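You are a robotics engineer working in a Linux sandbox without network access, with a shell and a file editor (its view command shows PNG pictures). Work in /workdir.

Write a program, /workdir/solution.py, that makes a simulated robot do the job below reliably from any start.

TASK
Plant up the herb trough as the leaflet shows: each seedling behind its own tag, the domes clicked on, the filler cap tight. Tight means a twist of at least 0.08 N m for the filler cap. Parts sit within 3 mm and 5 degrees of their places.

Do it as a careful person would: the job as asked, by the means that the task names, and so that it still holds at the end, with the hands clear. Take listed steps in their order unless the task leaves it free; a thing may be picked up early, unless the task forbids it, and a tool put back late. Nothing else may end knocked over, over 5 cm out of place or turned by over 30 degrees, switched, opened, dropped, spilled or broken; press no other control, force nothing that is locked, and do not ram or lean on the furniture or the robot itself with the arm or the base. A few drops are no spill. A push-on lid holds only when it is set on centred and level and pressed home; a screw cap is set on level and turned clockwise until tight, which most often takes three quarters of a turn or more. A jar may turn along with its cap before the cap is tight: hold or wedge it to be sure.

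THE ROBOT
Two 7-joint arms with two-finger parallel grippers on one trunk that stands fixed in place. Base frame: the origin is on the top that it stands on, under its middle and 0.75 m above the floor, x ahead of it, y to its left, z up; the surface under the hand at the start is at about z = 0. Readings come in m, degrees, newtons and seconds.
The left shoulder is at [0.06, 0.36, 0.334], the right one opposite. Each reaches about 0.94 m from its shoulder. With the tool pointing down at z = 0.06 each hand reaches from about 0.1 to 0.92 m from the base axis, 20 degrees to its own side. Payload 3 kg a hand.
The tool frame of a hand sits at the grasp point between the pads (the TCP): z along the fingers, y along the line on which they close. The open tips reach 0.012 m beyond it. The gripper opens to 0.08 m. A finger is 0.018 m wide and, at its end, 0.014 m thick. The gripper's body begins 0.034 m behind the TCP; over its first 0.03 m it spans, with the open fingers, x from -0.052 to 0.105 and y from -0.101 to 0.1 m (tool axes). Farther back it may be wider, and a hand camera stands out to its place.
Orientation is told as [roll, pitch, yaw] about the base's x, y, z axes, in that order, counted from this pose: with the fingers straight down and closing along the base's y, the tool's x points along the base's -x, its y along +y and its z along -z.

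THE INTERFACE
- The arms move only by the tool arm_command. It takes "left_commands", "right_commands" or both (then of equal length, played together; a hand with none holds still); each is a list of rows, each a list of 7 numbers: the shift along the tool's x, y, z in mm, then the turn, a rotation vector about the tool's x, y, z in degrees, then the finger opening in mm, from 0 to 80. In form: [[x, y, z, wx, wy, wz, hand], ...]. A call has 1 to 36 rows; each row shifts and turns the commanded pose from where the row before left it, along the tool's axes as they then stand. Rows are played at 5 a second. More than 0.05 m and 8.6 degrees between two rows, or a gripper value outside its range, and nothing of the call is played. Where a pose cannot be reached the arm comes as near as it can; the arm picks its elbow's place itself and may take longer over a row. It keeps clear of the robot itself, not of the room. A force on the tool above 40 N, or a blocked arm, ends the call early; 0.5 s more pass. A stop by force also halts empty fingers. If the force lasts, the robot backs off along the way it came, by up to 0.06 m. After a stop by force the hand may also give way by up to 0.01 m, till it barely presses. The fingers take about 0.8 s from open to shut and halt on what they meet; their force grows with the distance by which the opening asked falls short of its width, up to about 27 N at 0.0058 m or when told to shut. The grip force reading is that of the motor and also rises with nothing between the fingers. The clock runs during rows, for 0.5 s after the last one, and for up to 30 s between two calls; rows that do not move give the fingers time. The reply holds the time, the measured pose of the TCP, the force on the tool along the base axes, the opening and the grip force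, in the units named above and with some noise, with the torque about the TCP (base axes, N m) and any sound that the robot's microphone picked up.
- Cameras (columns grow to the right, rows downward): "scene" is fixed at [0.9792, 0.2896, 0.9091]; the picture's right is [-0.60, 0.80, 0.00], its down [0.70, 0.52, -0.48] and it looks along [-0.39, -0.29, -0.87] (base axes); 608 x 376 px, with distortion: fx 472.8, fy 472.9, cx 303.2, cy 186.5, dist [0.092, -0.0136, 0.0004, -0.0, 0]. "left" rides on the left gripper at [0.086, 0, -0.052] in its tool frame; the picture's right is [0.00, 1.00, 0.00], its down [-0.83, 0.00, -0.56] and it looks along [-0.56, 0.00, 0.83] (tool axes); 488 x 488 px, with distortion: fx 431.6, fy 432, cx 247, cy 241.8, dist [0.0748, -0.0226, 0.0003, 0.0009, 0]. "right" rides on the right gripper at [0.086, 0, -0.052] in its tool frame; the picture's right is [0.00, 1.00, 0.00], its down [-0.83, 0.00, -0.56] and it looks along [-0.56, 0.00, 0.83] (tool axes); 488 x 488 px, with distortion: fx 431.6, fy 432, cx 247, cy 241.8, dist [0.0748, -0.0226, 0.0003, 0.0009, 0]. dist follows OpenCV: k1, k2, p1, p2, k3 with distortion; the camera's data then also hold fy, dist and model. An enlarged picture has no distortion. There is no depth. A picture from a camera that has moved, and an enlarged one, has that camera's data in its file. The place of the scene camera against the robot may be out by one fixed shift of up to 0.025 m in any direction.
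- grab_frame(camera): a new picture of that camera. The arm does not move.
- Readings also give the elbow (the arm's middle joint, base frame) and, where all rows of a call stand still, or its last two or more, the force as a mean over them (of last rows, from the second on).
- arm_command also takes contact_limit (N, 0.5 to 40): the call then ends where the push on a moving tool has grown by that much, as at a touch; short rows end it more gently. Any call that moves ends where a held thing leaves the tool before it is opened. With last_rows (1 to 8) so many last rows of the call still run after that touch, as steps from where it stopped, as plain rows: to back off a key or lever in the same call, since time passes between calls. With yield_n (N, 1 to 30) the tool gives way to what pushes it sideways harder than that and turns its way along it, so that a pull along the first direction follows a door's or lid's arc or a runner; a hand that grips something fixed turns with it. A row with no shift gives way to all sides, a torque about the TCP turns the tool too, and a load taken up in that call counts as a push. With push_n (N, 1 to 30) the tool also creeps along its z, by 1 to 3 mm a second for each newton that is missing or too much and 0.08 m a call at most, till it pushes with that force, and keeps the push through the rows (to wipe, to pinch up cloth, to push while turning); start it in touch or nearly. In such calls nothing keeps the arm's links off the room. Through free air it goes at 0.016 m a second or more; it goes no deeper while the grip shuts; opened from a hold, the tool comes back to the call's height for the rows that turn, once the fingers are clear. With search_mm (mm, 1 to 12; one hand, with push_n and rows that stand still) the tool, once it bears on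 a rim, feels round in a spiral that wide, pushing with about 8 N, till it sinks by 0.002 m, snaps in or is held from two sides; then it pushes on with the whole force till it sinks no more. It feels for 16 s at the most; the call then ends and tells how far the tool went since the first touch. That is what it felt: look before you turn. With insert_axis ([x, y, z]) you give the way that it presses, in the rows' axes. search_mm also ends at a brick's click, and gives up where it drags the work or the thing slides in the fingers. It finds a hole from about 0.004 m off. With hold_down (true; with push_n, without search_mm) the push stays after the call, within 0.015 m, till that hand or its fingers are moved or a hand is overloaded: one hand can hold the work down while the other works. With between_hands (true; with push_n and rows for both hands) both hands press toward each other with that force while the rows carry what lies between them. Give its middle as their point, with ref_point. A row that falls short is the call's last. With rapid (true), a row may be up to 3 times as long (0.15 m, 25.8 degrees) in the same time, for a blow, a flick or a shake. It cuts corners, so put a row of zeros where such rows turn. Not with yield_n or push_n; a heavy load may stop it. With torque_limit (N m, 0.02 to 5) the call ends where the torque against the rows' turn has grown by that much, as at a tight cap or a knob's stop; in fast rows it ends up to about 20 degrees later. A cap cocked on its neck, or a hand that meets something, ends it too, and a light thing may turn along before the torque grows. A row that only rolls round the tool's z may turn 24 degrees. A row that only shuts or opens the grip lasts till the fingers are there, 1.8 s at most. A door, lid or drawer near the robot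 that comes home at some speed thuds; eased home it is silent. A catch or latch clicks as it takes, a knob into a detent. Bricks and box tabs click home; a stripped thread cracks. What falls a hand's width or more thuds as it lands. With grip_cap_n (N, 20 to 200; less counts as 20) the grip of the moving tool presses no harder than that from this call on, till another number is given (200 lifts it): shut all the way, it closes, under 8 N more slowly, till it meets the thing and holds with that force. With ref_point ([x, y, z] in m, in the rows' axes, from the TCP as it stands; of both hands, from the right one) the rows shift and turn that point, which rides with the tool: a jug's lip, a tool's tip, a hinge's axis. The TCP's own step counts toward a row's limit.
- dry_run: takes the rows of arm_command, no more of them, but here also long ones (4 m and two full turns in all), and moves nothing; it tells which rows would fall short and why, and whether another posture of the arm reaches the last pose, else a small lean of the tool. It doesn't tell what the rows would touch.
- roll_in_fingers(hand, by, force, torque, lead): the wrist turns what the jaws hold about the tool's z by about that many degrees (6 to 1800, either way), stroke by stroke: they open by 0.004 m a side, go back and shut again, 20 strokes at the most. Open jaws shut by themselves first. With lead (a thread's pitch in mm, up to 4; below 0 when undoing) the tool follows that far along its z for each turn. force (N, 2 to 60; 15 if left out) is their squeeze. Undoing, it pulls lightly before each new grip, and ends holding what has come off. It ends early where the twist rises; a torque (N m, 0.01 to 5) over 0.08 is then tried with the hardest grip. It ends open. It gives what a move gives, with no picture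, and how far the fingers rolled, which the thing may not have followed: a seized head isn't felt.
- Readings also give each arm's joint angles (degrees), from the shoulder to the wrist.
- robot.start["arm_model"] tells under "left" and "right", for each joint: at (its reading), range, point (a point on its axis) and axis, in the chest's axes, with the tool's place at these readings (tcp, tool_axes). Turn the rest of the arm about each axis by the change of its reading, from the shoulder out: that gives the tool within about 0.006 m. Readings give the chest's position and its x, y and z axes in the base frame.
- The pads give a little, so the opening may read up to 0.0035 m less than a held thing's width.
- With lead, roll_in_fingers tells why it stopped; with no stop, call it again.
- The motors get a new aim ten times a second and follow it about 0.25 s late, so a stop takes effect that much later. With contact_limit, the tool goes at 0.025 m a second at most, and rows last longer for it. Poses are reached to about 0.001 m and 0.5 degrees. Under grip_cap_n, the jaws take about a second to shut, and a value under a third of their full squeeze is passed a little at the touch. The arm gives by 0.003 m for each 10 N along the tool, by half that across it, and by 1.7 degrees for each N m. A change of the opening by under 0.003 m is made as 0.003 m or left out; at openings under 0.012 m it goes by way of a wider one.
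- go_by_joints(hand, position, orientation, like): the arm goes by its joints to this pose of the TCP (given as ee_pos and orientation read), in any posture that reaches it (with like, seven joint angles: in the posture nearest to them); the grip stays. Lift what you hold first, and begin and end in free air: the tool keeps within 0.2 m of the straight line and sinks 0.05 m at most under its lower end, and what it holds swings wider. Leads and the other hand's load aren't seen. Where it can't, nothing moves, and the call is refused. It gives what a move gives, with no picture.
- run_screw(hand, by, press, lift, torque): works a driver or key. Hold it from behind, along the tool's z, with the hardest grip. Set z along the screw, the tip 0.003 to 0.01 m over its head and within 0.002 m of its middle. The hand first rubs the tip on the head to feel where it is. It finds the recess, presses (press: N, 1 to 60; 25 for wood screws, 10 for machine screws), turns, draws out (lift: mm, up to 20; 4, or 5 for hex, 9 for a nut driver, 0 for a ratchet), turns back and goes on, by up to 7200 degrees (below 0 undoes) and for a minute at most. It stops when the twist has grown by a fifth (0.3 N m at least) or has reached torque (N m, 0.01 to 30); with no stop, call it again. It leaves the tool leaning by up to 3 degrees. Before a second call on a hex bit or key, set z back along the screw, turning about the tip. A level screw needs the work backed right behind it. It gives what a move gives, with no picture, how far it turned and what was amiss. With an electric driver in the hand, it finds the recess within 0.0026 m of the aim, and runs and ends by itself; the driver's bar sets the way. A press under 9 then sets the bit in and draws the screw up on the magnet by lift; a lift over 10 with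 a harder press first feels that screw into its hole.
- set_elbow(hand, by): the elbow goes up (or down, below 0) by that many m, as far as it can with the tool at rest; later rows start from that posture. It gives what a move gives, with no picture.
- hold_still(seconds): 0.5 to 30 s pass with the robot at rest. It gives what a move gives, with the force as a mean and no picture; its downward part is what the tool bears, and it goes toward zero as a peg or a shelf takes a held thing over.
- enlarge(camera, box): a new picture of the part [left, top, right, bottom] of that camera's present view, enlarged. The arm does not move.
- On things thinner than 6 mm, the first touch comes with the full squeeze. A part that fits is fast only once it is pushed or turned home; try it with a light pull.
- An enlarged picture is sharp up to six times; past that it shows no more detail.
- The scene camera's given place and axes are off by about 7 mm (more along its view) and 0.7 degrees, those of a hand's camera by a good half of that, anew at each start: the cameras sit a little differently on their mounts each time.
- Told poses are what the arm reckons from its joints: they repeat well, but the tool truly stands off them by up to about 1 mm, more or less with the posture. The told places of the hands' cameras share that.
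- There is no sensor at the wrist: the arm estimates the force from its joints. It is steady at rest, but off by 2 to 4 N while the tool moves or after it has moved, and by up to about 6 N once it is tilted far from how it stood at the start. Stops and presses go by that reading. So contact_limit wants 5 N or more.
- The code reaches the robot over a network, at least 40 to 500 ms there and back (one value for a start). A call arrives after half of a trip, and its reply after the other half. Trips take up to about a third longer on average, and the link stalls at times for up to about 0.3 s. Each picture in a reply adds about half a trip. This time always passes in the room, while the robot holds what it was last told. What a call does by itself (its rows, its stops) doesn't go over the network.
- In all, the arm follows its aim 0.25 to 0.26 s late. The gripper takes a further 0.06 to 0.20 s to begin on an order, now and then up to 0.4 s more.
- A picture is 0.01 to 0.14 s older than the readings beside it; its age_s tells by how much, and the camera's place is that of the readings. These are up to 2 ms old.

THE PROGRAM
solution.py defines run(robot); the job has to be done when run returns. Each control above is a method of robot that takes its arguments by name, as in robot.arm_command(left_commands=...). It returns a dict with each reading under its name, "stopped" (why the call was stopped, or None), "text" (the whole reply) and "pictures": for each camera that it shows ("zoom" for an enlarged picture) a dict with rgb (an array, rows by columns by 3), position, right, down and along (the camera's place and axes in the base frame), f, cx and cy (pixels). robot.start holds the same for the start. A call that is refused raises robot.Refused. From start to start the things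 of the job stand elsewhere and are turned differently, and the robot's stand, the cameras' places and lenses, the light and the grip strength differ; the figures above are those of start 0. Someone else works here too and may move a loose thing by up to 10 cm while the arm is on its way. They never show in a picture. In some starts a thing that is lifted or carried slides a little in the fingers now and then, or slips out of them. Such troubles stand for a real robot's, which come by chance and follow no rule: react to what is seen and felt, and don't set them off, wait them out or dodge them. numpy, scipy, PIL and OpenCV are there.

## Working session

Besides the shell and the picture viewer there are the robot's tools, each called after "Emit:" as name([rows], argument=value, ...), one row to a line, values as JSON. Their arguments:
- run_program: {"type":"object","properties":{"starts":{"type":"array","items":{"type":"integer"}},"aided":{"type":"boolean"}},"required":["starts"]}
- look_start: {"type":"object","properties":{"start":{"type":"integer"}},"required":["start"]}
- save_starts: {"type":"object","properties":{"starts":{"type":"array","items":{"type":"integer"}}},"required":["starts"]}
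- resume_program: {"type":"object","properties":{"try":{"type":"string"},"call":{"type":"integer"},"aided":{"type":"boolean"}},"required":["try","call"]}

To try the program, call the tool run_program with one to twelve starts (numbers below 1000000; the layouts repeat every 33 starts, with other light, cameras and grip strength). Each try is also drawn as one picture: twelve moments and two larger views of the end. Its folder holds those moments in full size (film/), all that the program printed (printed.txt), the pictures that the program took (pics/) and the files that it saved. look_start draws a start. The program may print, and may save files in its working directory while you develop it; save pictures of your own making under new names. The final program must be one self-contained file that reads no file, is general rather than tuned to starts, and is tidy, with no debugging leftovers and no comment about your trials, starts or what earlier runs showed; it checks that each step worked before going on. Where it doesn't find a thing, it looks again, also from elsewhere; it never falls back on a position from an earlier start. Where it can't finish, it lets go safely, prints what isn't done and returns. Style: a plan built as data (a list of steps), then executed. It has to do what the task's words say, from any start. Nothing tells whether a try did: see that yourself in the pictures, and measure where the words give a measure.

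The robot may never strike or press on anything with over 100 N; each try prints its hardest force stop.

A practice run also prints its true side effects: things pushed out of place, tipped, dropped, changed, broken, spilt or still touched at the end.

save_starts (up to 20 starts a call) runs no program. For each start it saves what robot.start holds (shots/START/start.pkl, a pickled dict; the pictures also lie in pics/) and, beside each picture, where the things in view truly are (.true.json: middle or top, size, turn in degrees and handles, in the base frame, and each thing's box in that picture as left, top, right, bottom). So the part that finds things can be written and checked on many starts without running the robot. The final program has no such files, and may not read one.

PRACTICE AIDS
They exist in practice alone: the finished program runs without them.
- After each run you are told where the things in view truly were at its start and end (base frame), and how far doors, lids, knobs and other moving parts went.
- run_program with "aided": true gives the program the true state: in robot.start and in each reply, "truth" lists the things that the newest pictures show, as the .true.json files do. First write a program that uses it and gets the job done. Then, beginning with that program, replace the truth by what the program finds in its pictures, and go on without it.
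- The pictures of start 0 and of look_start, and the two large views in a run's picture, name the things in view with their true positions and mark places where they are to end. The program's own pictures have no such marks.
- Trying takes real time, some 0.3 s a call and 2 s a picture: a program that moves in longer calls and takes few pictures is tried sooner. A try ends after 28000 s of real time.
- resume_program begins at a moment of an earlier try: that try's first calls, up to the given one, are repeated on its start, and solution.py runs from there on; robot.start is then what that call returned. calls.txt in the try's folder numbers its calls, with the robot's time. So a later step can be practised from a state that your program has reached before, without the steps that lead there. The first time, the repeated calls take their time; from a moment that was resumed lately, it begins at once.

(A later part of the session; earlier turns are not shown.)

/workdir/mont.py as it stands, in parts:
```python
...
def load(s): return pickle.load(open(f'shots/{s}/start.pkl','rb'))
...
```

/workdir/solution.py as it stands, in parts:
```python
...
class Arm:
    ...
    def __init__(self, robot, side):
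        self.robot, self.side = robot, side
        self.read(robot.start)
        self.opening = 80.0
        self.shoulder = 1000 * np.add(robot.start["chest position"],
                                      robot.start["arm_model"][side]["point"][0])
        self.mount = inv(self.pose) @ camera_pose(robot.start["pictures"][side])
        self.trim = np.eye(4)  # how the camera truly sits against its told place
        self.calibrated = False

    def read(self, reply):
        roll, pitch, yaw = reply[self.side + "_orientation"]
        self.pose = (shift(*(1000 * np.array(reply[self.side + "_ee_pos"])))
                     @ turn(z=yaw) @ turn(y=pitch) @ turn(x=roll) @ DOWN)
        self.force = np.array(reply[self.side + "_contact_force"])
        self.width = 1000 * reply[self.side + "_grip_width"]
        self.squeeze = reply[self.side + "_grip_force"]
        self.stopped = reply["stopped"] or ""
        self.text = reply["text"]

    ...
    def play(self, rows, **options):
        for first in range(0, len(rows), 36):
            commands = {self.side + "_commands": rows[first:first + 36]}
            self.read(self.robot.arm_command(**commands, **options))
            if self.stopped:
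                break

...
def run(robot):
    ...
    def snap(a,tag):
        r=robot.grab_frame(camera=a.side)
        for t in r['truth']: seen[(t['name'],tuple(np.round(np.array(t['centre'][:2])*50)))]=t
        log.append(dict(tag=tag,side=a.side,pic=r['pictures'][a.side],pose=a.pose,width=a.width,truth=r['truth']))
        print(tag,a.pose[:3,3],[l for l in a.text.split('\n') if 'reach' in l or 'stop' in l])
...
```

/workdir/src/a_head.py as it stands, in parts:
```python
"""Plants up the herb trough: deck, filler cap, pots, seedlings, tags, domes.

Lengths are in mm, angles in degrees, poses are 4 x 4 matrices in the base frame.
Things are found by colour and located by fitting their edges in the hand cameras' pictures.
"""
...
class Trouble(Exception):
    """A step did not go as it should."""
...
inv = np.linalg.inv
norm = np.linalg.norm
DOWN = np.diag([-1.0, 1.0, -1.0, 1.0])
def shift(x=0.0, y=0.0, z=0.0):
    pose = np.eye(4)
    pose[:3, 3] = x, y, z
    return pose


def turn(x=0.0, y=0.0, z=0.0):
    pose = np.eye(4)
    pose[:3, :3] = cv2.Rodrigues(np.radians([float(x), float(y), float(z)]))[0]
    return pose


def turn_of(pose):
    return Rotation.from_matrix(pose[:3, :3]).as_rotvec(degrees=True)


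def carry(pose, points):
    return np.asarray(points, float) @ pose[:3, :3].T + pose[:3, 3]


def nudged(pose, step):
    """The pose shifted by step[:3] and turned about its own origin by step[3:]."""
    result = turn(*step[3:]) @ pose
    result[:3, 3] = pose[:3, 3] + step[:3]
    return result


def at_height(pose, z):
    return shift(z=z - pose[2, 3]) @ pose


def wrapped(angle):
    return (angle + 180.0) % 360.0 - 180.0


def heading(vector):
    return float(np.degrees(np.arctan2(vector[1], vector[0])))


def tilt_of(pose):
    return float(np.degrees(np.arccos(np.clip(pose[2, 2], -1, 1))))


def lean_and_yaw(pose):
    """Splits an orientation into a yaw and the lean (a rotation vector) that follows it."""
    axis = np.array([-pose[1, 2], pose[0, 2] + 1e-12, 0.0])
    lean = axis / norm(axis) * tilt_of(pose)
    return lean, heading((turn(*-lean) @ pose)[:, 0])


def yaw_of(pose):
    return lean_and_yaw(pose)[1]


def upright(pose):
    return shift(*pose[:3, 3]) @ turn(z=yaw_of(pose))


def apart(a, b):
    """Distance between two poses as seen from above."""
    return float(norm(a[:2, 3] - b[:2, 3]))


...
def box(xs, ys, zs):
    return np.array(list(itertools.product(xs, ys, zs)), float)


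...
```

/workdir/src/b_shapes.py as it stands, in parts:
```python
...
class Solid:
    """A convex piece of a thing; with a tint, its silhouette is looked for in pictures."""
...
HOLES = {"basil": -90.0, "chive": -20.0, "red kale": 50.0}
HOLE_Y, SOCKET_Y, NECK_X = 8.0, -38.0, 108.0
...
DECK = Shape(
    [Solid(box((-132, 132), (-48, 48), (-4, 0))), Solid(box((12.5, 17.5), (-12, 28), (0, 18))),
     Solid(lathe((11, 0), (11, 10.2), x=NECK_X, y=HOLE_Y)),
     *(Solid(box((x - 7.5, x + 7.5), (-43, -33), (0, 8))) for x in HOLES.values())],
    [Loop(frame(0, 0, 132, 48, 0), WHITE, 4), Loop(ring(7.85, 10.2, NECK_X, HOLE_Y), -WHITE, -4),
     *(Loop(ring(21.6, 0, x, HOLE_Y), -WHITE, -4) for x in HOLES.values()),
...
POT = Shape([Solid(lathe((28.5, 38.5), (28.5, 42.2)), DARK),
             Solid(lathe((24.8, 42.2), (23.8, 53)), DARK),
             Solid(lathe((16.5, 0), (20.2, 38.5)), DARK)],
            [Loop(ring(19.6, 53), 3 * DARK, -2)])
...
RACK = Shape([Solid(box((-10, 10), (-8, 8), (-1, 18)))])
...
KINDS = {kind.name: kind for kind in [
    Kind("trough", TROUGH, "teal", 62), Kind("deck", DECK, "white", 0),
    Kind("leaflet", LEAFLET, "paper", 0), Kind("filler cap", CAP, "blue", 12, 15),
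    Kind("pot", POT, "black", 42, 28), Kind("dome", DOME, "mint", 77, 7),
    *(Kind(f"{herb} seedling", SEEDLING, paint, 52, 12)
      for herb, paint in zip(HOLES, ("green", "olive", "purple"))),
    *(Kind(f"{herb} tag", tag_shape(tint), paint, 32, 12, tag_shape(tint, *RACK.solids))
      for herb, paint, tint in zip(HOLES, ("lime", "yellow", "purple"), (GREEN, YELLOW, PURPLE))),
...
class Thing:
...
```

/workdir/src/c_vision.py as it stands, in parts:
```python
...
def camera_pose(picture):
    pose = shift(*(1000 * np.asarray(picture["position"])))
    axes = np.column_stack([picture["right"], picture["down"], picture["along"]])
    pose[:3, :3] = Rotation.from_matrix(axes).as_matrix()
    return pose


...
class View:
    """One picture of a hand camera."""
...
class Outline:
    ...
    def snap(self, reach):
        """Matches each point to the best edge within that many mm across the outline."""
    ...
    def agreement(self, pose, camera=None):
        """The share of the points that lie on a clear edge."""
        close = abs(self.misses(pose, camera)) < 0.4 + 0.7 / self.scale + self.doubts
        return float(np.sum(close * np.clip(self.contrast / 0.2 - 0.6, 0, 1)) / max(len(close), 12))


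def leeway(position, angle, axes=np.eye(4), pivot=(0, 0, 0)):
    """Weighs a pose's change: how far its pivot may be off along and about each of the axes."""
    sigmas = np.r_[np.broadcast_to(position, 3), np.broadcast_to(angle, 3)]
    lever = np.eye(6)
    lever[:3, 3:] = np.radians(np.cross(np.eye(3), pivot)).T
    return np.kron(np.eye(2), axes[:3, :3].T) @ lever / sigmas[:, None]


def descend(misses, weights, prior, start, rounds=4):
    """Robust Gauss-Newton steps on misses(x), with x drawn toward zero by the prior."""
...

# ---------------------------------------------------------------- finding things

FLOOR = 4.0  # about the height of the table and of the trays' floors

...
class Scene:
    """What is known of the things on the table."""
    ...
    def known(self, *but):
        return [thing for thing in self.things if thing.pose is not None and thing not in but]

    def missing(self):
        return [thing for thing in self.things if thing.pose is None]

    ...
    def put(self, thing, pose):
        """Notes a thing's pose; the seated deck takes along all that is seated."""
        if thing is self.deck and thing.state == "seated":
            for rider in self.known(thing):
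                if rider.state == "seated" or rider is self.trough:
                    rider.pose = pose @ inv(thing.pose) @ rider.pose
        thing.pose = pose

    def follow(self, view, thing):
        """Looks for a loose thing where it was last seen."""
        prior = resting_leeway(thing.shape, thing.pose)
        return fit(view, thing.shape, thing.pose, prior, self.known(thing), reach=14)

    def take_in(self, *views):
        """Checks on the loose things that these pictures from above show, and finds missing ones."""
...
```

```bash
cd /workdir && cat > src/d_arm.py <<'E'


# ---------------------------------------------------------------- arms

WRIST_MIDDLE = {"left": -45.0, "right": 45.0}
WRIST_SWING = 150.0
STRETCH = (235.0, 712.0)


def finger_points(width, side, margin):
    y = np.array([-margin, 14 + margin, 25 + margin]) + width / 2
    return np.vstack([box((-9 - margin, 9 + margin), side * y[:2], (12 + margin,)),
                      box((-11 - margin, 11 + margin), side * y[::2], (-22, -34))])


def hand_boxes(width):
    """Low and high corners of boxes round the fingers, gripper, camera and wrist (tool frame)."""
    y = width / 2
    fingers = [np.sort([(-9, side * y, top), (9, side * (y + thick), bottom)], axis=0)
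               for side in (-1, 1) for thick, top, bottom in ((14, 12, -6), (19, -6, -14),
                                                              (25, -14, -34))]
    return [*fingers, [(-21, -103, -110), (21, 103, -34)], [(-52, -18, -110), (-28, 18, -45)],
            [(21, -22, -110), (112, 22, -48)], [(-65, -65, -290), (65, 65, -110)]]


def clearance(pose, boxes, obstacles):
    """Least distance from these boxes of a hand at that pose to the obstacles, up to 30 mm."""
    points = carry(inv(pose), obstacles)
    points = points[np.all((points > np.min(boxes, axis=(0, 1)) - 30)
                           & (points < np.max(boxes, axis=(0, 1)) + 30), axis=1)]
    gaps = [np.maximum(low - points, points - high) for low, high in np.array(boxes)]
    return min((norm(gap.clip(0, None), axis=1) + gap.max(axis=1).clip(None, 0)).min(initial=30.0)
               for gap in gaps)


class Arm:
    """One arm with its gripper and camera."""

    def __init__(self, robot, side):
        self.robot, self.side = robot, side
        self.read(robot.start)
        self.opening = 80.0
        self.shoulder = 1000 * np.add(robot.start["chest position"],
                                      robot.start["arm_model"][side]["point"][0])
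        self.rest = shift(400, 1.55 * self.shoulder[1], 360) @ DOWN
        self.mount = inv(self.pose) @ camera_pose(robot.start["pictures"][side])
        self.trim = None  # how the camera truly sits against its told place
        self.load, self.grasp = None, None  # the held thing, and its pose in the tool frame

    def read(self, reply):
        roll, pitch, yaw = reply[self.side + "_orientation"]
        self.pose = (shift(*(1000 * np.array(reply[self.side + "_ee_pos"])))
                     @ turn(z=yaw) @ turn(y=pitch) @ turn(x=roll) @ DOWN)
        self.force = np.array(reply[self.side + "_contact_force"])
        self.width = 1000 * reply[self.side + "_grip_width"]
        self.stopped = reply["stopped"] or ""
        self.text = reply["text"]

    def look(self):
        reply = self.robot.grab_frame(camera=self.side)
        self.read(reply)
        if self.load:
            self.load.pose = self.pose @ self.grasp
        margin, trim = (7.0, np.eye(4)) if self.trim is None else (0.7, self.trim)
        fingers = [Solid(carry(self.pose, finger_points(self.width, side, margin)))
                   for side in (-1, 1)]
        return View(reply["pictures"][self.side], trim, fingers)

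    def azimuth(self, pose):
        return heading(pose[:3, 3] - self.shoulder)

    def facing(self, point, yaw, pitch, distance):
        """The tool pose from which the camera looks at that point."""
        tool = turn(z=yaw) @ turn(y=pitch) @ DOWN
        return shift(*(point - carry(tool @ self.mount, [0, 0, distance]))) @ tool

    def above(self, point, height):
        """A tool pose from which the camera looks straight down at or near that point."""
        way = np.r_[point[:2] - self.shoulder[:2], 0]
        outward = np.clip(norm(way), 330, 640) - norm(way)
        ground = np.r_[point[:2], 0] + way / norm(way) * outward
        return self.facing(ground, heading(way), tilt_of(self.mount), height + 0.7 * abs(outward))

    def wrist_turn(self, pose):
        """Roughly how far the last joint stands from the middle of its range."""
        return wrapped(yaw_of(pose @ DOWN) - self.azimuth(pose) - WRIST_MIDDLE[self.side])

    def strain(self, pose):
        """0 for a pose that is easy to reach, 1 or more at the arm's limits."""
        to_shoulder = self.shoulder - carry(pose, [0, 0, -207])
        along = to_shoulder @ pose[:3, 2]
        stretch = np.hypot(along, norm(to_shoulder - along * pose[:3, 2]) - 88)
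        return max(abs(2 * (stretch - STRETCH[0]) / np.ptp(STRETCH) - 1) ** 4,
                   (self.wrist_turn(pose) / WRIST_SWING) ** 2)

    def between(self, start, goal, step, ease=False):
        """Poses on the way to the goal, turning the way round that the wrist allows."""
        leans = [lean_and_yaw(pose @ DOWN)[0] for pose in (start, goal)]
        yaws = [self.wrist_turn(pose) + self.azimuth(pose) + WRIST_MIDDLE[self.side]
                for pose in (start, goal)]
        way = goal[:3, 3] - start[:3, 3]
        angle = abs(yaws[1] - yaws[0]) + norm(leans[1] - leans[0])
        rows = max(norm(way) / step, angle / min(8.0, step), 1e-3)
        shares = np.linspace(0, 1, int(np.ceil(rows * (np.pi / 2 if ease else 1))) + 1)[1:]
        if ease:
            shares = (1 - np.cos(np.pi * shares)) / 2
        return [shift(*(start[:3, 3] + s * way)) @ turn(*(leans[0] + s * (leans[1] - leans[0])))
                @ turn(z=yaws[0] + s * (yaws[1] - yaws[0])) @ DOWN for s in shares]

    def play(self, steps, **options):
        """Runs these steps of the tool, until something stops the arm."""
        rows = [[*map(float, step[:3, 3]), *map(float, turn_of(step)), self.opening]
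                for step in steps]
        for first in range(0, len(rows), 36):
            commands = {self.side + "_commands": rows[first:first + 36]}
            self.read(self.robot.arm_command(**commands, **options))
            if self.stopped:
                break

    def steps_to(self, goals, step, ease=False):
        poses = [self.pose]
        for goal in goals:
            poses += self.between(poses[-1], goal, step, ease)
        return [inv(a) @ b for a, b in zip(poses, poses[1:])]

    def move(self, *goals, within=4.0):
        """Moves through free air, and on until the last goal is reached within so many mm."""
        self.play(self.steps_to(goals, 30.0 if self.load else 45.0, ease=True) + [np.eye(4)])
        for _ in range(2):
            off = inv(self.pose) @ goals[-1]
            if self.stopped or norm(off[:3, 3]) > 20 or norm(turn_of(off)) > 6:
                raise Trouble(self.stopped or f"the {self.side} hand fell short of its goal")
            if norm(off[:3, 3]) < within and norm(turn_of(off)) < within:
                break
            self.play([off, np.eye(4)])

    def lower(self, goal, step, limit):
        """Moves slowly, and tells whether a push of so many newtons ended the move."""
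        self.play(self.steps_to([goal], step), contact_limit=limit)
        return bool(self.stopped)

    def grip(self, opening):
        self.opening = float(opening)
        self.play([np.eye(4)] * 3)
        if self.stopped:
            self.play([np.eye(4)] * 3)
E
cat > src/e_job.py <<'E'


# ---------------------------------------------------------------- the job

@dataclass(frozen=True)
class Hold:
    """How a sort of part is held and set in."""
    at: tuple  # the grasp point on the part
    openings: tuple  # of the fingers: coming, holding and letting go
    width: float  # the opening that is read while it is held
    depth: float  # how far it sinks past what stands around its seat
    spins: tuple = ()  # the tool's yaws on the part; none for a round part, which takes any
    leans: tuple = (0,)  # the tool's tilts on the part, about the line on which the fingers close


@dataclass(frozen=True)
class Step:
    """One part to be fitted."""
    part: str
    seat: tuple  # where it belongs: on the deck, or for the deck on the trough
    hold: Hold
    fasten: object  # the Job method that takes it the last stretch into its seat


LOOKOUTS = (
    (("right", 530, -170), ("right", 520, -450), ("left", 520, 100), ("left", 530, 290)),
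    (("right", 300, -400), ("right", 680, -300), ("right", 420, -130)),
    (("left", 340, 330), ("left", 650, 120), ("left", 600, 450), ("right", 560, -620)),
)
CALIBRATION_VIEWS = (  # each: choices of (wrist turn, pitch, distance)
    ((0, 55, 260), (0, 45, 260), (0, 34, 300)),
    ((75, 0, 230), (50, 0, 230), (50, 20, 230), (30, 30, 230)),
    ((-75, 0, 230), (-50, 0, 230), (-50, 20, 230), (-30, 30, 230)),
    ((0, 20, 340), (0, 34, 360)),
)
ALL_ROUND = tuple(range(0, 360, 15))
ATTEMPTS = 6


def tool_on(pose, hold, spin, lean):
    return pose @ shift(*hold.at) @ turn(z=spin) @ turn(y=lean) @ DOWN


def swing_between(a, b):
    """The angle between the z axes of two poses."""
    return tilt_of(inv(a) @ b)


class Job:
    def __init__(self, robot):
        self.robot, self.scene = robot, Scene()
        self.arms = {side: Arm(robot, side) for side in ("left", "right")}

    # ---- getting about

    def travel(self, arm, goal, within=4.0):
        """Goes up, across at the lowest height that clears all things, and down to the goal."""
        boxes = hand_boxes(arm.opening if not arm.load else arm.width)
        if arm.load:
            corners = carry(arm.grasp, arm.load.shape.corners)
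            boxes.append([corners.min(axis=0), corners.max(axis=0)])
        obstacles = self.scene.obstacles(arm.load)
        lowest = min(arm.pose[2, 3], goal[2, 3])
        for height in np.arange(lowest, max(lowest, 420) + 1, 15):
            start, end = (at_height(pose, max(height, pose[2, 3])) for pose in (arm.pose, goal))
            if all(clearance(pose, boxes, obstacles) > 16
                   for pose in [start] + arm.between(start, end, 20.0)):
                break
        arm.move(start, end, goal, within=within)

    def call_on(self, arm):
        """Takes the other arm out of this one's way."""
        for other in self.arms.values():
            if other is not arm and apart(other.pose, other.rest) > 30:
                self.travel(other, other.rest)
        return arm

    def nearest_arm(self, pose):
        return min(self.arms.values(), key=lambda arm: norm(pose[:3, 3] - arm.shoulder))

    # ---- looking

    def view_from_above(self, arm, point, height):
        self.travel(self.call_on(arm), arm.above(np.asarray(point, float), height))
        return arm.look()

    def survey(self, wanted):
        """Looks over the table, from more and more places, until these things are found."""
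        for lookouts in LOOKOUTS:
            if all(thing.pose is not None for thing in wanted):
                break
            self.scene.take_in(*[self.view_from_above(self.arms[side], (x, y), 500)
                                 for side, x, y in lookouts])

    def locate(self, thing):
        """Makes sure of a thing's place from straight above it; searches for it if it is gone."""
        for height in (330, 480, 330, 330):
            self.survey([thing])
            if thing.pose is None:
                break
            last = thing.pose
            for extra in (0, 170):
                view = self.view_from_above(self.nearest_arm(last), last[:3, 3], height + extra)
                self.scene.take_in(view)
                if thing.pose is not None:
                    break
            if thing.pose is not None and apart(thing.pose, last) < 40:
                return
        raise Trouble(f"the {thing.kind.name} is not to be seen")

    def calibrate(self, arm):
        """Finds how the camera sits on its mount, from views of the deck and of the finger pads."""
        deck, sightings = self.scene.deck, []
        self.call_on(arm).grip(56)
        middle = arm.azimuth(deck.pose) + WRIST_MIDDLE[arm.side] / 3
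        for choices in CALIBRATION_VIEWS:
            poses = [arm.facing(deck.pose[:3, 3], middle + yaw, *rest) for yaw, *rest in choices]
            for pose in [pose for pose in poses if arm.strain(pose) < 0.9][:1]:
                self.travel(arm, pose)
                view, others = arm.look(), self.scene.known(deck, self.scene.trough)
                rough = fit(view, DECK, deck.pose, leeway(15, 3), others, reach=22)
                sightings.append(fit(view, DECK, rough.pose, leeway(15, 3), others))
        sightings = [sighting for sighting in sightings if sighting.score > 0.6]
        if len(sightings) < 2:
            raise Trouble("the deck is not where it was")
        arm.trim, pose = camera_trim(sightings, arm.mount, arm.width)
        self.scene.put(deck, pose)

    def sight_deck(self, view):
        """Refreshes the seated deck's place from a close view."""
        deck = self.scene.deck
        sighting = fit(view, DECK, deck.pose, leeway((3, 3, 0.4), (0.15, 0.15, 1.5)),
                       self.scene.known(deck, self.scene.trough), reach=7)
        if sighting.score < 0.5:
            raise Trouble("the trough is not where it was")
        self.scene.put(deck, sighting.pose)

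    def sight_load(self, arm, view):
        """Refreshes how the held thing sits in the fingers."""
        thing, shape = arm.load, arm.load.shape

        def fit_from(grasp, slide, swing, reach):
            pose = arm.pose @ grasp
            prior = leeway((slide, 0.7, slide), (0.5, swing, 0.5), arm.pose,
                           arm.pose[:3, 3] - pose[:3, 3])
            return fit(view, shape, pose, prior, reach=reach)

        best = fit_from(arm.grasp, 0.8, 0.6, 0)
        if best.score < 0.85:
            slipped = max((fit_from(turn(y=swing) @ arm.grasp, 4, 4, 8)
                           for swing in (0, -8, 8, -16, 16)), key=lambda sighting: sighting.score)
            if slipped.score > best.score + 0.12:
                best = slipped
        if best.score < 0.35:
            raise Trouble(f"the {thing.kind.name} is not to be seen in the fingers")
        thing.pose, arm.grasp = best.pose, inv(arm.pose) @ best.pose

    # ---- picking and setting down

    def choose(self, thing, hold, targets, leans, shunned):
        """The arm, its pose at the thing and at one of the targets, and that target."""
        around = self.scene.obstacles(thing)

        def merit(arm, tool, opening):
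            strain = max(arm.strain(tool), arm.strain(shift(z=60) @ tool))
            boxes = hand_boxes(opening)
            lowest = min(carry(tool, box(*np.transpose(each)))[:, 2].min() for each in boxes)
            if strain > 1 or tilt_of(tool @ DOWN) > 62 or lowest < FLOOR:
                return -np.inf
            room = min(clearance(shift(z=up) @ tool, boxes, around) for up in (0, 25))
            failed = sum(norm(turn_of(inv(pose) @ tool)) < 20 for pose in shunned)
            return min(room, 4 + room / 5) - 3 * strain - 4 * failed - tilt_of(tool @ DOWN) / 15

        options = []
        for arm, lean in itertools.product(self.arms.values(), leans):
            spins = hold.spins or ALL_ROUND
            picks = [tool_on(thing.pose, hold, spin, lean) for spin in spins]
            picks = [(merit(arm, tool, hold.openings[0]), tool) for tool in picks]
            for target in targets if max(m for m, _ in picks) > -np.inf else ():
                places = [tool_on(target, hold, spin, lean) for spin in spins]
                places = [(merit(arm, tool, hold.openings[2]), tool) for tool in places]
                pairs = zip(picks, places) if hold.spins else itertools.product(picks, places)
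                options += [(a + b + min(a, b), arm, pick, place) for (a, pick), (b, place) in pairs]
        best, arm, pick, place = max(options, key=lambda option: option[0], default=[-np.inf] * 4)
        if best == -np.inf:
            raise Trouble(f"the {thing.kind.name} is out of reach")
        return arm, inv(pick) @ thing.pose, place @ inv(pick) @ thing.pose

    def pick(self, arm, thing, hold, grasp):
        """Takes the thing so that it sits at that pose in the tool frame, and lifts it."""
        coming, holding, _ = hold.openings
        arm.opening = float(coming)
        self.travel(arm, shift(z=65) @ thing.pose @ inv(grasp))
        for height in (30, 0):
            last, sighting = thing.pose, self.scene.follow(arm.look(), thing)
            if sighting.score < 0.5:
                raise Trouble(f"the {thing.kind.name} is not where it was")
            thing.pose = settled(sighting.pose, last, hold)
            goal = shift(z=height) @ thing.pose @ inv(grasp)
            arm.move(at_height(goal, arm.pose[2, 3]), within=0.6)
            if arm.lower(goal, 4.0, 8):
                raise Trouble(f"the hand met something on its way to the {thing.kind.name}")
        arm.move(goal, within=0.6)
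        arm.grip(holding)
        arm.load, thing.state = thing, "held"
        arm.grasp = shift(*carry(inv(arm.pose), goal[:3, 3]) * (1, 0, 1)) @ grasp
        if abs(arm.width - hold.width) > 0.5 + min(2.5, hold.width / 2):
            raise Trouble(f"the fingers did not close on the {thing.kind.name}")
        self.scene.vacate(thing)
        arm.lower(shift(z=22) @ arm.pose, 4.0, 30)
        arm.move(shift(z=45) @ goal)
        self.sight_load(arm, arm.look())

    def let_go(self, arm, opening, rise=60):
        """Opens the fingers and draws the hand straight up."""
        arm.grip(opening)
        if arm.load:
            arm.load.pose, arm.load.state, arm.load = arm.pose @ arm.grasp, "loose", None
        arm.move(shift(z=rise) @ arm.pose, within=10)

    def stand_up(self, thing, hold, shunned):
        """Stands a thing that lies on its side on a free spot."""
        spots = [shift(*spot) for spot in self.scene.free_spots(thing)]
        arm, grasp, target = self.choose(thing, hold, spots, (45, 55, -45, -55), shunned)
        self.get_ready(arm)
        shunned.append(thing.pose @ inv(grasp))
        self.pick(arm, thing, hold, grasp)
        shunned.pop()
        self.travel(arm, shift(z=35) @ target @ inv(arm.grasp))
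        for _ in range(2):
            self.sight_load(arm, arm.look())
            arm.move(shift(z=10) @ target @ inv(arm.grasp), within=1)
        arm.lower(shift(z=-2) @ target @ inv(arm.grasp), 1.0, 6)
        self.let_go(arm, hold.openings[0], 80)

    def get_ready(self, arm):
        if self.call_on(arm).trim is None:
            self.calibrate(arm)

    # ---- fitting a part

    def seat(self, step):
        """The pose in which the step's part belongs; seedlings and domes go by their pot."""
        scene = self.scene
        if step.part == "deck":
            return scene.trough.pose @ shift(*step.seat)
        pose = scene.deck.pose @ shift(*step.seat)
        for pot in scene.known():
            if pot.shape is POT and pot.state == "seated" and apart(pot.pose, pose) < 10:
                pose[:2, 3] = carry(pot.pose, [0, 0, 48])[:2]
        return pose

    def aim(self, arm, step, spin):
        """Looks at the held part and at its seat, and gives the tool pose that would seat it."""
        view, scene = arm.look(), self.scene
        self.sight_load(arm, view)
        if arm.load is not scene.deck:
            self.sight_deck(view)
        for pot in scene.known():
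            if pot.shape is POT and pot.state == "seated" and apart(pot.pose, self.seat(step)) < 10:
                sighting = fit(view, POT, pot.pose, leeway((1, 1, 0.1), 0.1),
                               scene.known(pot, scene.deck, scene.trough))
                if sighting.score > 0.6 and sighting.outline.seen > 0.25:
                    pot.pose = sighting.pose
        return self.seat(step) @ turn(z=spin) @ inv(arm.grasp)

    def set_in(self, arm, step, spin):
        depth = step.hold.depth
        self.travel(arm, shift(z=depth + 25) @ self.seat(step) @ turn(z=spin) @ inv(arm.grasp))
        for _ in range(4):
            goal = self.aim(arm, step, spin)
            over = shift(z=depth + 5) @ goal
            if norm(over[:3, 3] - arm.pose[:3, 3]) < 0.5:
                break
            arm.move(at_height(over, arm.pose[2, 3]), over, within=0.3)
        step.fasten(self, arm, goal, step.hold)

    def rest_in(self, arm, goal, hold):
        """Lowers a part until it rests in its seat."""
        if not arm.lower(shift(z=7) @ goal, 3.0, 7):
            arm.lower(shift(z=-1.5) @ goal, 1.0, 6)
        self.expect_at(arm, goal, 3.0)

    def plant(self, arm, goal, hold):
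        """Lowers a seedling onto the floor of its pot without pressing it."""
        arm.lower(shift(z=0.5) @ goal, 2.5, 6)
        self.expect_at(arm, goal, 4.0)

    def push_in(self, arm, goal, hold):
        """Pushes a tag's stem down its socket, feeling for the slot if it meets the rim."""
        if arm.lower(shift(z=hold.depth - 6) @ goal, 0.8, 6):
            arm.play([np.eye(4)] * 3, push_n=10, search_mm=4)
        self.expect_at(arm, goal, hold.depth - 2)
        arm.lower(at_height(arm.pose, goal[2, 3] - 6), 1.2, 22)
        self.expect_at(arm, goal, 3.0)

    def click_on(self, arm, goal, hold):
        """Presses a dome onto its pot, harder and harder until it is heard to snap."""
        arm.lower(shift(z=14) @ goal, 4.0, 7)
        self.expect_at(arm, goal, 18.0)
        arm.move(shift(z=14) @ goal, within=0.3)
        arm.lower(shift(z=-6) @ goal, 1.0, 20)
        for _ in range(5):
            if "snap" in arm.text:
                break
            arm.play([shift(z=0.7)] * 3)
        snapped = "snap" in arm.text
        arm.play([shift(z=-GIVE * max(arm.force[2], 0.0) / 3)] * 3)
        if not snapped:
            raise Trouble("the dome did not snap on")

    def screw_on(self, arm, goal, hold):
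        """Sets the cap on the neck and turns it until the twist shows that it is tight."""
        arm.lower(shift(z=3) @ goal, 0.8, 6)
        self.expect_at(arm, goal, 7.5)
        arm.read(self.robot.roll_in_fingers(hand=arm.side, by=900, torque=0.14, lead=3))
        arm.opening = arm.width
        if "torque asked" not in arm.stopped:
            raise Trouble("the cap did not come tight")

    @staticmethod
    def expect_at(arm, goal, within):
        if arm.pose[2, 3] - goal[2, 3] > within:
            raise Trouble(f"the {arm.load.kind.name} did not go down into its seat")

    def check_seated(self, arm, thing, step):
        view, scene = arm.look(), self.scene
        if thing is not scene.deck:
            self.sight_deck(view)
        seat = self.seat(step)
        sighting = fit(view, thing.shape, seat, leeway(2, 2), scene.known(thing, scene.trough), 4)
        if (sighting.score < 0.5 or norm(sighting.pose[:3, 3] - seat[:3, 3]) > 3
                or swing_between(sighting.pose, seat) > 4):
            raise Trouble(f"the {thing.kind.name} does not sit in its place")
        thing.pose, thing.state = at_height(upright(sighting.pose), seat[2, 3]), "seated"

    def fit_part(self, step, shunned):
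        """One attempt at a step."""
        scene, hold = self.scene, step.hold
        self.survey([scene.trough, scene.deck])
        spare = [thing for thing in scene.things
                 if thing.kind.name == step.part and thing.state == "loose"]
        thing = min(spare, key=lambda thing: 999 if thing.pose is None else
                    500 * (tilt_of(thing.pose) > 45) + apart(thing.pose, scene.trough.pose) / 2)
        self.locate(thing)
        if tilt_of(thing.pose) > 45:
            self.stand_up(thing, hold, shunned)
            self.locate(thing)
        if thing is scene.deck:
            self.get_ready(self.nearest_arm(thing.pose))
            self.measure_trough(self.nearest_arm(thing.pose))
        arm, grasp, target = self.choose(thing, hold, [self.seat(step)], hold.leans, shunned)
        spin = yaw_of(inv(self.seat(step)) @ target)
        self.get_ready(arm)
        shunned.append(thing.pose @ inv(grasp))
        self.pick(arm, thing, hold, grasp)
        shunned.pop()
        self.set_in(arm, step, spin)
        self.let_go(arm, hold.openings[2], 130 if thing is scene.deck else 60)
        self.check_seated(arm, thing, step)

    def measure_trough(self, arm):
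        """Measures the trough's place closely; its emblem side faces away from the robot."""
        trough = self.scene.trough
        sighting = self.scene.follow(self.view_from_above(arm, trough.pose[:3, 3], 380), trough)
        if sighting.score < 0.6:
            self.locate(trough)
            raise Trouble("the trough is not where it was")
        trough.pose = shift(*sighting.pose[:2, 3]) @ turn(z=yaw_of(sighting.pose) % 180)

    def recover(self, step):
        """After trouble: frees the hands, and gets them up and clear."""
        for arm in self.arms.values():
            if arm.load:
                self.let_go(arm, step.hold.openings[2])
            elif arm.pose[2, 3] < 200:
                arm.move(shift(z=60) @ arm.pose)

    def carry_out(self, step):
        shunned = []
        for _ in range(ATTEMPTS):
            try:
                self.fit_part(step, shunned)
                return True
            except (Trouble, self.robot.Refused) as trouble:
                print(f"{step.part}: {trouble}")
                self.recover(step)
        return False

    def withdraw(self):
        self.call_on(None)


GIVE = 0.35  # mm that the arm gives for each newton along the tool


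def settled(pose, last, hold):
    """A measured pose, without the slight tilt and the spin that a round thing can't show."""
    if not hold.spins:
        pose = pose @ turn(z=yaw_of(inv(pose) @ last))
    return upright(pose) if tilt_of(pose) < 3 and hold is not FIN else pose


# ---------------------------------------------------------------- the plan

FIN = Hold((15, HOLE_Y, 14), (30, 0, 24), 4.7, 6, spins=(90, -90))
KNURL = Hold((0, 0, 19.5), (44, 0, 46), 28.6, 9.2)
COLLAR = Hold((0, 0, 56), (66, 0, 56), 47.8, 38.5, leans=(0, -15, 15, -30, 30))
PLUG = Hold((0, 0, 41), (50, 29.5, 41), 30, 26.5)
PLATE = Hold((0, 0, 40), (20, 0, 12), 2.4, 17, spins=(0, 180))
KNOB = Hold((0, 0, 82), (34, 0, 30), 12.8, 52)

PLAN = [
    Step("deck", (0, 0, 60), FIN, Job.rest_in),
    Step("filler cap", (NECK_X, HOLE_Y, 1), KNURL, Job.screw_on),
    *(Step("pot", (x, HOLE_Y, -38.5), COLLAR, Job.rest_in) for x in HOLES.values()),
    *(Step(f"{herb} seedling", (x, HOLE_Y, -12), PLUG, Job.plant) for herb, x in HOLES.items()),
    *(Step(f"{herb} tag", (x, SOCKET_Y, -9), PLATE, Job.push_in) for herb, x in HOLES.items()),
    *(Step("dome", (x, HOLE_Y, 4), KNOB, Job.click_on) for x in HOLES.values()),
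]


def run(robot):
    job = Job(robot)
    job.survey(job.scene.things)
    left_over = list(itertools.dropwhile(job.carry_out, PLAN))
    job.withdraw()
    print("Not done: " + ", ".join(step.part for step in left_over) if left_over else "All done.")
E
python - <<'E'
p='src/c_vision.py';s=open(p).read()
s=s.replace('''

# ---------------------------------------------------------------- finding things''','''

def camera_trim(sightings, mount, width):
    """The camera's offset from its told place, and the pose, that best explain the sightings."""
    outlines, first = [sighting.outline for sighting in sightings], sightings[0].pose
    cuts = np.cumsum([len(outline.points) for outline in outlines])[:-1]

    def misses(x):
        return np.concatenate([outline.misses(nudged(first, x[:6]),
                                              outline.view.told @ nudged(np.eye(4), x[6:]))
                               for outline in outlines])

    def weights(values):
        return np.concatenate([outline.weights(part, reach)
                               for outline, part in zip(outlines, np.split(values, cuts))])

    x, prior = np.zeros(12), np.diag(1 / np.array([30] * 6 + [4, 4, 8] + [0.5] * 3))
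    for reach in (100, 3, 1):
        x = descend(misses, weights, prior, x)
    pose, trim = nudged(first, x[:6]), nudged(np.eye(4), x[6:])
    if min(outline.agreement(pose, outline.view.told @ trim) for outline in outlines) < 0.55:
        raise Trouble("the views of the deck do not agree")
    return trim, pose


# ---------------------------------------------------------------- finding things''')
s=s.replace('''    def follow(self''','''    def vacate(self, thing):
        """Notes what a thing leaves behind as it is picked up: its rack, or a flat spot."""
        if thing.shape is thing.kind.standing:
            self.things.append(Thing(thing.kind, RACK, thing.pose, "fixed"))
            thing.shape = thing.kind.shape
        elif thing.shape is not DECK and tilt_of(thing.pose) < 5 and thing.pose[2, 3] < 10:
            self.spots.append(thing.pose[:3, 3])

    def free_spots(self, thing):
        around = self.obstacles(thing)
        return [spot for spot in self.spots if norm((around - spot)[:, :2], axis=1).min() > 42]

    def follow(self''')
open(p,'w').write(s)
E
cat > dev_wrap.py <<'E'


# ---- development wrapper
import pickle, time, traceback, builtins
np.set_printoptions(precision=1, suppress=True, linewidth=200)
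_f = open('log.txt', 'w'); _D = dict(n=0, quiet=0, truth={}, t0=time.time(), t=0); _P = open('log.pkl', 'wb')
def _log(*a): _f.write(' '.join(map(str, a)) + '\n'); _f.flush()
def print(*a): _log('PRINT', *a); builtins.print(_D['n'], *a)
def _ps(p): return f'{p[:3,3]} y{yaw_of(p):.1f} l{lean_and_yaw(p)[0][:2]}'
class _Robot:
    def __init__(s, r): s.r = r; s.start = r.start; s.Refused = r.Refused
    def __getattr__(s, name):
        def call(**k):
            _D['n'] += 1
            try: r = getattr(s.r, name)(**k)
            except Exception as e: _log('   ', _D['n'], name, 'REFUSED', e); raise
            side = k.get('hand') or k.get('camera') or ('left' if 'left_commands' in k else 'right')
            if name == 'dry_run': _log('   ', _D['n'], 'dry', r['text']); return r
            _D['t'] = r.get('time', 0)
            if r.get('pictures'): _D['truth'] = r.get('truth') or []; _D['pic'] = _D['n']
            if name == 'arm_command' or name not in ('grab_frame', 'enlarge'):
                ex = [l for l in r['text'].split('\n') if not l.startswith(('left_', 'right_', 'time', 'chest')) and l.strip() and 'truth' not in l]
                _log('   ', _D['n'], name[:4], side[0], len(k.get(side + '_commands', '')), {a: b for a, b in k.items() if 'commands' not in a} or '', np.array(r[side + '_ee_pos']) * 1000, np.array(r[side + '_orientation']), 'F', np.array(r[side + '_contact_force']), 'w%.1f g%.1f' % (r[side + '_grip_width'] * 1000, r[side + '_grip_force']), ' | '.join(ex)[:300])
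            return r
        return call
_look = Arm.look
def _look2(arm, *a, **k):
    v = _look(arm, *a, **k); v.n = _D['n']
    pic = dict(v.picture); pic['rgb'] = cv2.imencode('.png', pic['rgb'])[1]
    pickle.dump(dict(what='pic', n=v.n, side=arm.side, pic=pic, pose=arm.pose, width=arm.width, trim=arm.trim, truth=_D['truth'], things=[(t.kind.name, _sn(t.shape), t.pose, t.state) for t in _D['job'].scene.things]), _P); _P.flush()
    if arm.load: _log('  held', v.n, _tr(arm.load.shape, arm.load.pose))
    return v
Arm.look = _look2
def _sn(shape):
    for k in KINDS.values():
        if shape is k.shape: return k.name
        if shape is k.standing: return k.name + '+'
    return 'rack' if shape is RACK else '?'
def _tr(shape, pose):
    word = _sn(shape).strip('+').split()[-1].replace('pot', 'wick')
    c = carry(pose, KINDS[_sn(shape).strip('+')].shape.middle) if _sn(shape) not in ('?', 'rack') else pose[:3, 3]
    q = [t for t in _D['truth'] if word in t['name'] and 'leaflet' not in t['name']]
    if not q: return ''
    t = min(q, key=lambda t: norm(c - np.array(t['centre']) * 1000))
    return f"ERR {c - np.array(t['centre']) * 1000} ty{t['yaw']:.0f} tt{t['tilt']}"
_fit = fit
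def fit(view, shape, guess, prior, others=(), reach=0.0):
    s = _fit(view, shape, guess, prior, others, reach)
    if not _D['quiet']:
        _log('  fit', getattr(view, 'n', 0), _sn(shape), '%.2f %.2f n%d' % (s.score, s.outline.seen, len(s.outline.points)), _ps(s.pose), 'd', (s.pose - guess)[:3, 3], _tr(shape, s.pose))
        pickle.dump(dict(what='fit', n=getattr(view, 'n', 0), shape=_sn(shape), guess=guess, prior=prior, reach=reach, others=[(_sn(o.shape), o.pose) for o in others], pose=s.pose, score=s.score, ctx=_D.get('ctx')), _P)
    return s
def _wrap(cls, name, quiet=False, after=None):
    f = getattr(cls, name)
    def g(self, *a, **k):
        _log('>', name, *[x.part + str(x.seat) if isinstance(x, Step) else x.kind.name if isinstance(x, Thing) else x.side for x in a if isinstance(x, (Step, Thing, Arm))], 't%.0f r%.0f' % (_D['t'], time.time() - _D['t0']))
        _D['quiet'] += quiet; old = _D.get('ctx'); _D['ctx'] = name
        try: r = f(self, *a, **k)
        finally: _D['quiet'] -= quiet; _D['ctx'] = old
        if after: after(self, r)
        return r
    setattr(cls, name, g)
def _scene(sc, r):
    last = _D.setdefault('last', {})
    for t in sc.things:
        o = last.get(t)
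        if (o is None) != (t.pose is None) or (o is not None and t.state == 'loose' and norm(o - t.pose) > 12): _log('  scene', t.kind.name, None if t.pose is None else _ps(t.pose))
        last[t] = t.pose
    if sc.missing(): _log('  missing', [t.kind.name for t in sc.missing()])
_wrap(Scene, 'take_in', True, _scene)
_wrap(Job, 'calibrate', after=lambda j, r: _log('  trims', [None if a.trim is None else (a.trim[:3, 3], turn_of(a.trim).round(2).tolist()) for a in j.arms.values()]))
for _n in ('fit_part', 'choose', 'pick', 'stand_up', 'set_in', 'check_seated', 'recover', 'sight_load', 'inspect', 'put_down'):
    if hasattr(Job, _n): _wrap(Job, _n)
_init = Job.__init__
def _init2(self, r): _D['job'] = self; _init(self, r)
Job.__init__ = _init2
_run = run
def run(robot):
    try: _run(_Robot(robot))
    except Exception: _log(traceback.format_exc()); builtins.print(traceback.format_exc()[-500:])
E
cat > build.sh <<'E'
#!/bin/sh
# ./build.sh [dev]
cd /workdir
cat src/a_head.py src/b_shapes.py src/c_vision.py src/d_arm.py src/e_job.py > solution.py
[ "$1" = dev ] && cat dev_wrap.py $2 >> solution.py
python -m py_compile solution.py && wc -l solution.py
E
chmod +x build.sh; ./build.sh dev
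```

```text
1323 solution.py
```

Emit:
run_program(starts=[3], aided=true)

```text
start 3: the program ran to its end; ended at 7 s after 3 calls; force stops 0; side effects: none; picture: runs/012_start3/film.png
truly, at the start (base frame, m): herb trough middle [0.456, -0.047, 0.031], turned 84.0 degrees; pot deck middle [0.484, -0.424, 0.025], turned -177.0 degrees; wick pot middle [0.574, -0.235, 0.032], turned 152.0 degrees; basil seedling middle [0.523, 0.258, 0.036], turned 82.0 degrees; basil tag middle [0.615, 0.331, 0.025], turned 82.0 degrees; wick pot middle [0.478, -0.318, 0.032], turned 93.0 degrees; chive seedling middle [0.536, 0.343, 0.038], turned 82.0 degrees; chive tag middle [0.59, 0.163, 0.025], turned 82.0 degrees; wick pot middle [0.384, -0.311, 0.032], turned -94.0 degrees; red kale seedling middle [0.511, 0.174, 0.035], turned 82.0 degrees; red kale tag middle [0.602, 0.247, 0.025], turned 82.0 degrees; filler cap middle [0.459, -0.249, 0.013], turned 128.0 degrees; clear dome middle [0.417, 0.188, 0.047], turned 82.0 degrees; clear dome middle [0.429, 0.272, 0.047], turned 82.0 degrees; clear dome middle [0.442, 0.356, 0.047], turned 82.0 degrees; parts tray middle [0.513, 0.26, 0.012], turned 82.0 degrees
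truly, at the end (base frame, m): herb trough middle [0.456, -0.047, 0.031], turned 84.0 degrees; pot deck middle [0.484, -0.424, 0.025], turned -177.0 degrees; wick pot middle [0.574, -0.235, 0.032], turned 152.0 degrees; basil seedling middle [0.523, 0.258, 0.036], turned 82.0 degrees; basil tag middle [0.615, 0.331, 0.025], turned 82.0 degrees; wick pot middle [0.478, -0.318, 0.032], turned 93.0 degrees; chive seedling middle [0.536, 0.343, 0.038], turned 82.0 degrees; chive tag middle [0.59, 0.163, 0.025], turned 82.0 degrees; wick pot middle [0.384, -0.311, 0.032], turned -94.0 degrees; red kale seedling middle [0.511, 0.174, 0.035], turned 82.0 degrees; red kale tag middle [0.602, 0.247, 0.025], turned 82.0 degrees; filler cap middle [0.459, -0.249, 0.013], turned 128.0 degrees; clear dome middle [0.417, 0.188, 0.047], turned 82.0 degrees; clear dome middle [0.429, 0.272, 0.047], turned 82.0 degrees; clear dome middle [0.442, 0.356, 0.047], turned 82.0 degrees; folded shorts middle [0.519, 0.672, 0.024], turned 89.0 degrees
  ~~~~~~~~~~~~~~~~~~~~^^^^^^^^^^^^^^^^^^^^^^^^^^^^^^
  File "solution.py", line 900, in view_from_above
    return arm.look()
           ~~~~~~~~^^
  File "solution.py", line 1271, in _look2
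    v = _look(arm, *a, **k); v.n = _D['n']
  File "solution.py", line 730, in look
    self.read(reply)
    ~~~~~~~~~^^^^^^^
  File "solution.py", line 720, in read
    roll, pitch, yaw = reply[self.side + "_orientation"]
                       ~~~~~^^^^^^^^^^^^^^^^^^^^^^^^^^^^
KeyError: 'right_orientation'
```

```bash
cd /workdir && python - <<'E'
p='src/d_arm.py';s=open(p).read()
s=s.replace('''        reply = self.robot.grab_frame(camera=self.side)
        self.read(reply)
''','''        picture = self.robot.grab_frame(camera=self.side)["pictures"][self.side]
        self.pose = camera_pose(picture) @ inv(self.mount)
''').replace('View(reply["pictures"][self.side], trim','View(picture, trim')
open(p,'w').write(s)
E
./build.sh dev
```

```text
1323 solution.py
```

Emit:
run_program(starts=[3], aided=true)

```text
start 3: the program ran to its end; ended at 51 s after 14 calls; force stops 0; side effects: none; picture: runs/013_start3/film.png
truly, at the start (base frame, m): herb trough middle [0.456, -0.047, 0.031], turned 84.0 degrees; pot deck middle [0.484, -0.424, 0.025], turned -177.0 degrees; wick pot middle [0.574, -0.235, 0.032], turned 152.0 degrees; basil seedling middle [0.523, 0.258, 0.036], turned 82.0 degrees; basil tag middle [0.615, 0.331, 0.025], turned 82.0 degrees; wick pot middle [0.478, -0.318, 0.032], turned 93.0 degrees; chive seedling middle [0.536, 0.343, 0.038], turned 82.0 degrees; chive tag middle [0.59, 0.163, 0.025], turned 82.0 degrees; wick pot middle [0.384, -0.311, 0.032], turned -94.0 degrees; red kale seedling middle [0.511, 0.174, 0.035], turned 82.0 degrees; red kale tag middle [0.602, 0.247, 0.025], turned 82.0 degrees; filler cap middle [0.459, -0.249, 0.013], turned 128.0 degrees; clear dome middle [0.417, 0.188, 0.047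], turned 82.0 degrees; clear dome middle [0.429, 0.272, 0.047], turned 82.0 degrees; clear dome middle [0.442, 0.356, 0.047], turned 82.0 degrees; parts tray middle [0.513, 0.26, 0.012], turned 82.0 degrees
truly, at the end (base frame, m): herb trough middle [0.456, -0.047, 0.031], turned 84.0 degrees; pot deck middle [0.484, -0.424, 0.025], turned -177.0 degrees; wick pot middle [0.574, -0.235, 0.032], turned 152.0 degrees; basil seedling middle [0.523, 0.258, 0.036], turned 82.0 degrees; basil tag middle [0.615, 0.331, 0.025], turned 82.0 degrees; wick pot middle [0.478, -0.318, 0.032], turned 93.0 degrees; chive seedling middle [0.536, 0.343, 0.038], turned 82.0 degrees; chive tag middle [0.59, 0.163, 0.025], turned 82.0 degrees; wick pot middle [0.384, -0.311, 0.032], turned -94.0 degrees; red kale seedling middle [0.511, 0.174, 0.035], turned 82.0 degrees; red kale tag middle [0.602, 0.247, 0.025], turned 82.0 degrees; filler cap middle [0.459, -0.249, 0.013], turned 128.0 degrees; clear dome middle [0.417, 0.188, 0.047], turned 82.0 degrees; clear dome middle [0.429, 0.272, 0.047], turned 82.0 degrees; clear dome middle [0.442, 0.356, 0.047], turned 82.0 degrees; folded shorts middle [0.519, 0.672, 0.024], turned 89.0 degrees
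e 899, in view_from_above
    self.travel(self.call_on(arm), arm.above(np.asarray(point, float), height))
    ~~~~~~~~~~~^^^^^^^^^^^^^^^^^^^^^^^^^^^^^^^^^^^^^^^^^^^^^^^^^^^^^^^^^^^^^^^^
  File "solution.py", line 884, in travel
    arm.move(start, end, goal, within=within)
    ~~~~~~~~^^^^^^^^^^^^^^^^^^^^^^^^^^^^^^^^^
  File "solution.py", line 801, in move
    raise Trouble(self.stopped or f"the {self.side} hand fell short of its goal")
<run_path>.Trouble: the right hand fell short of its goal
```

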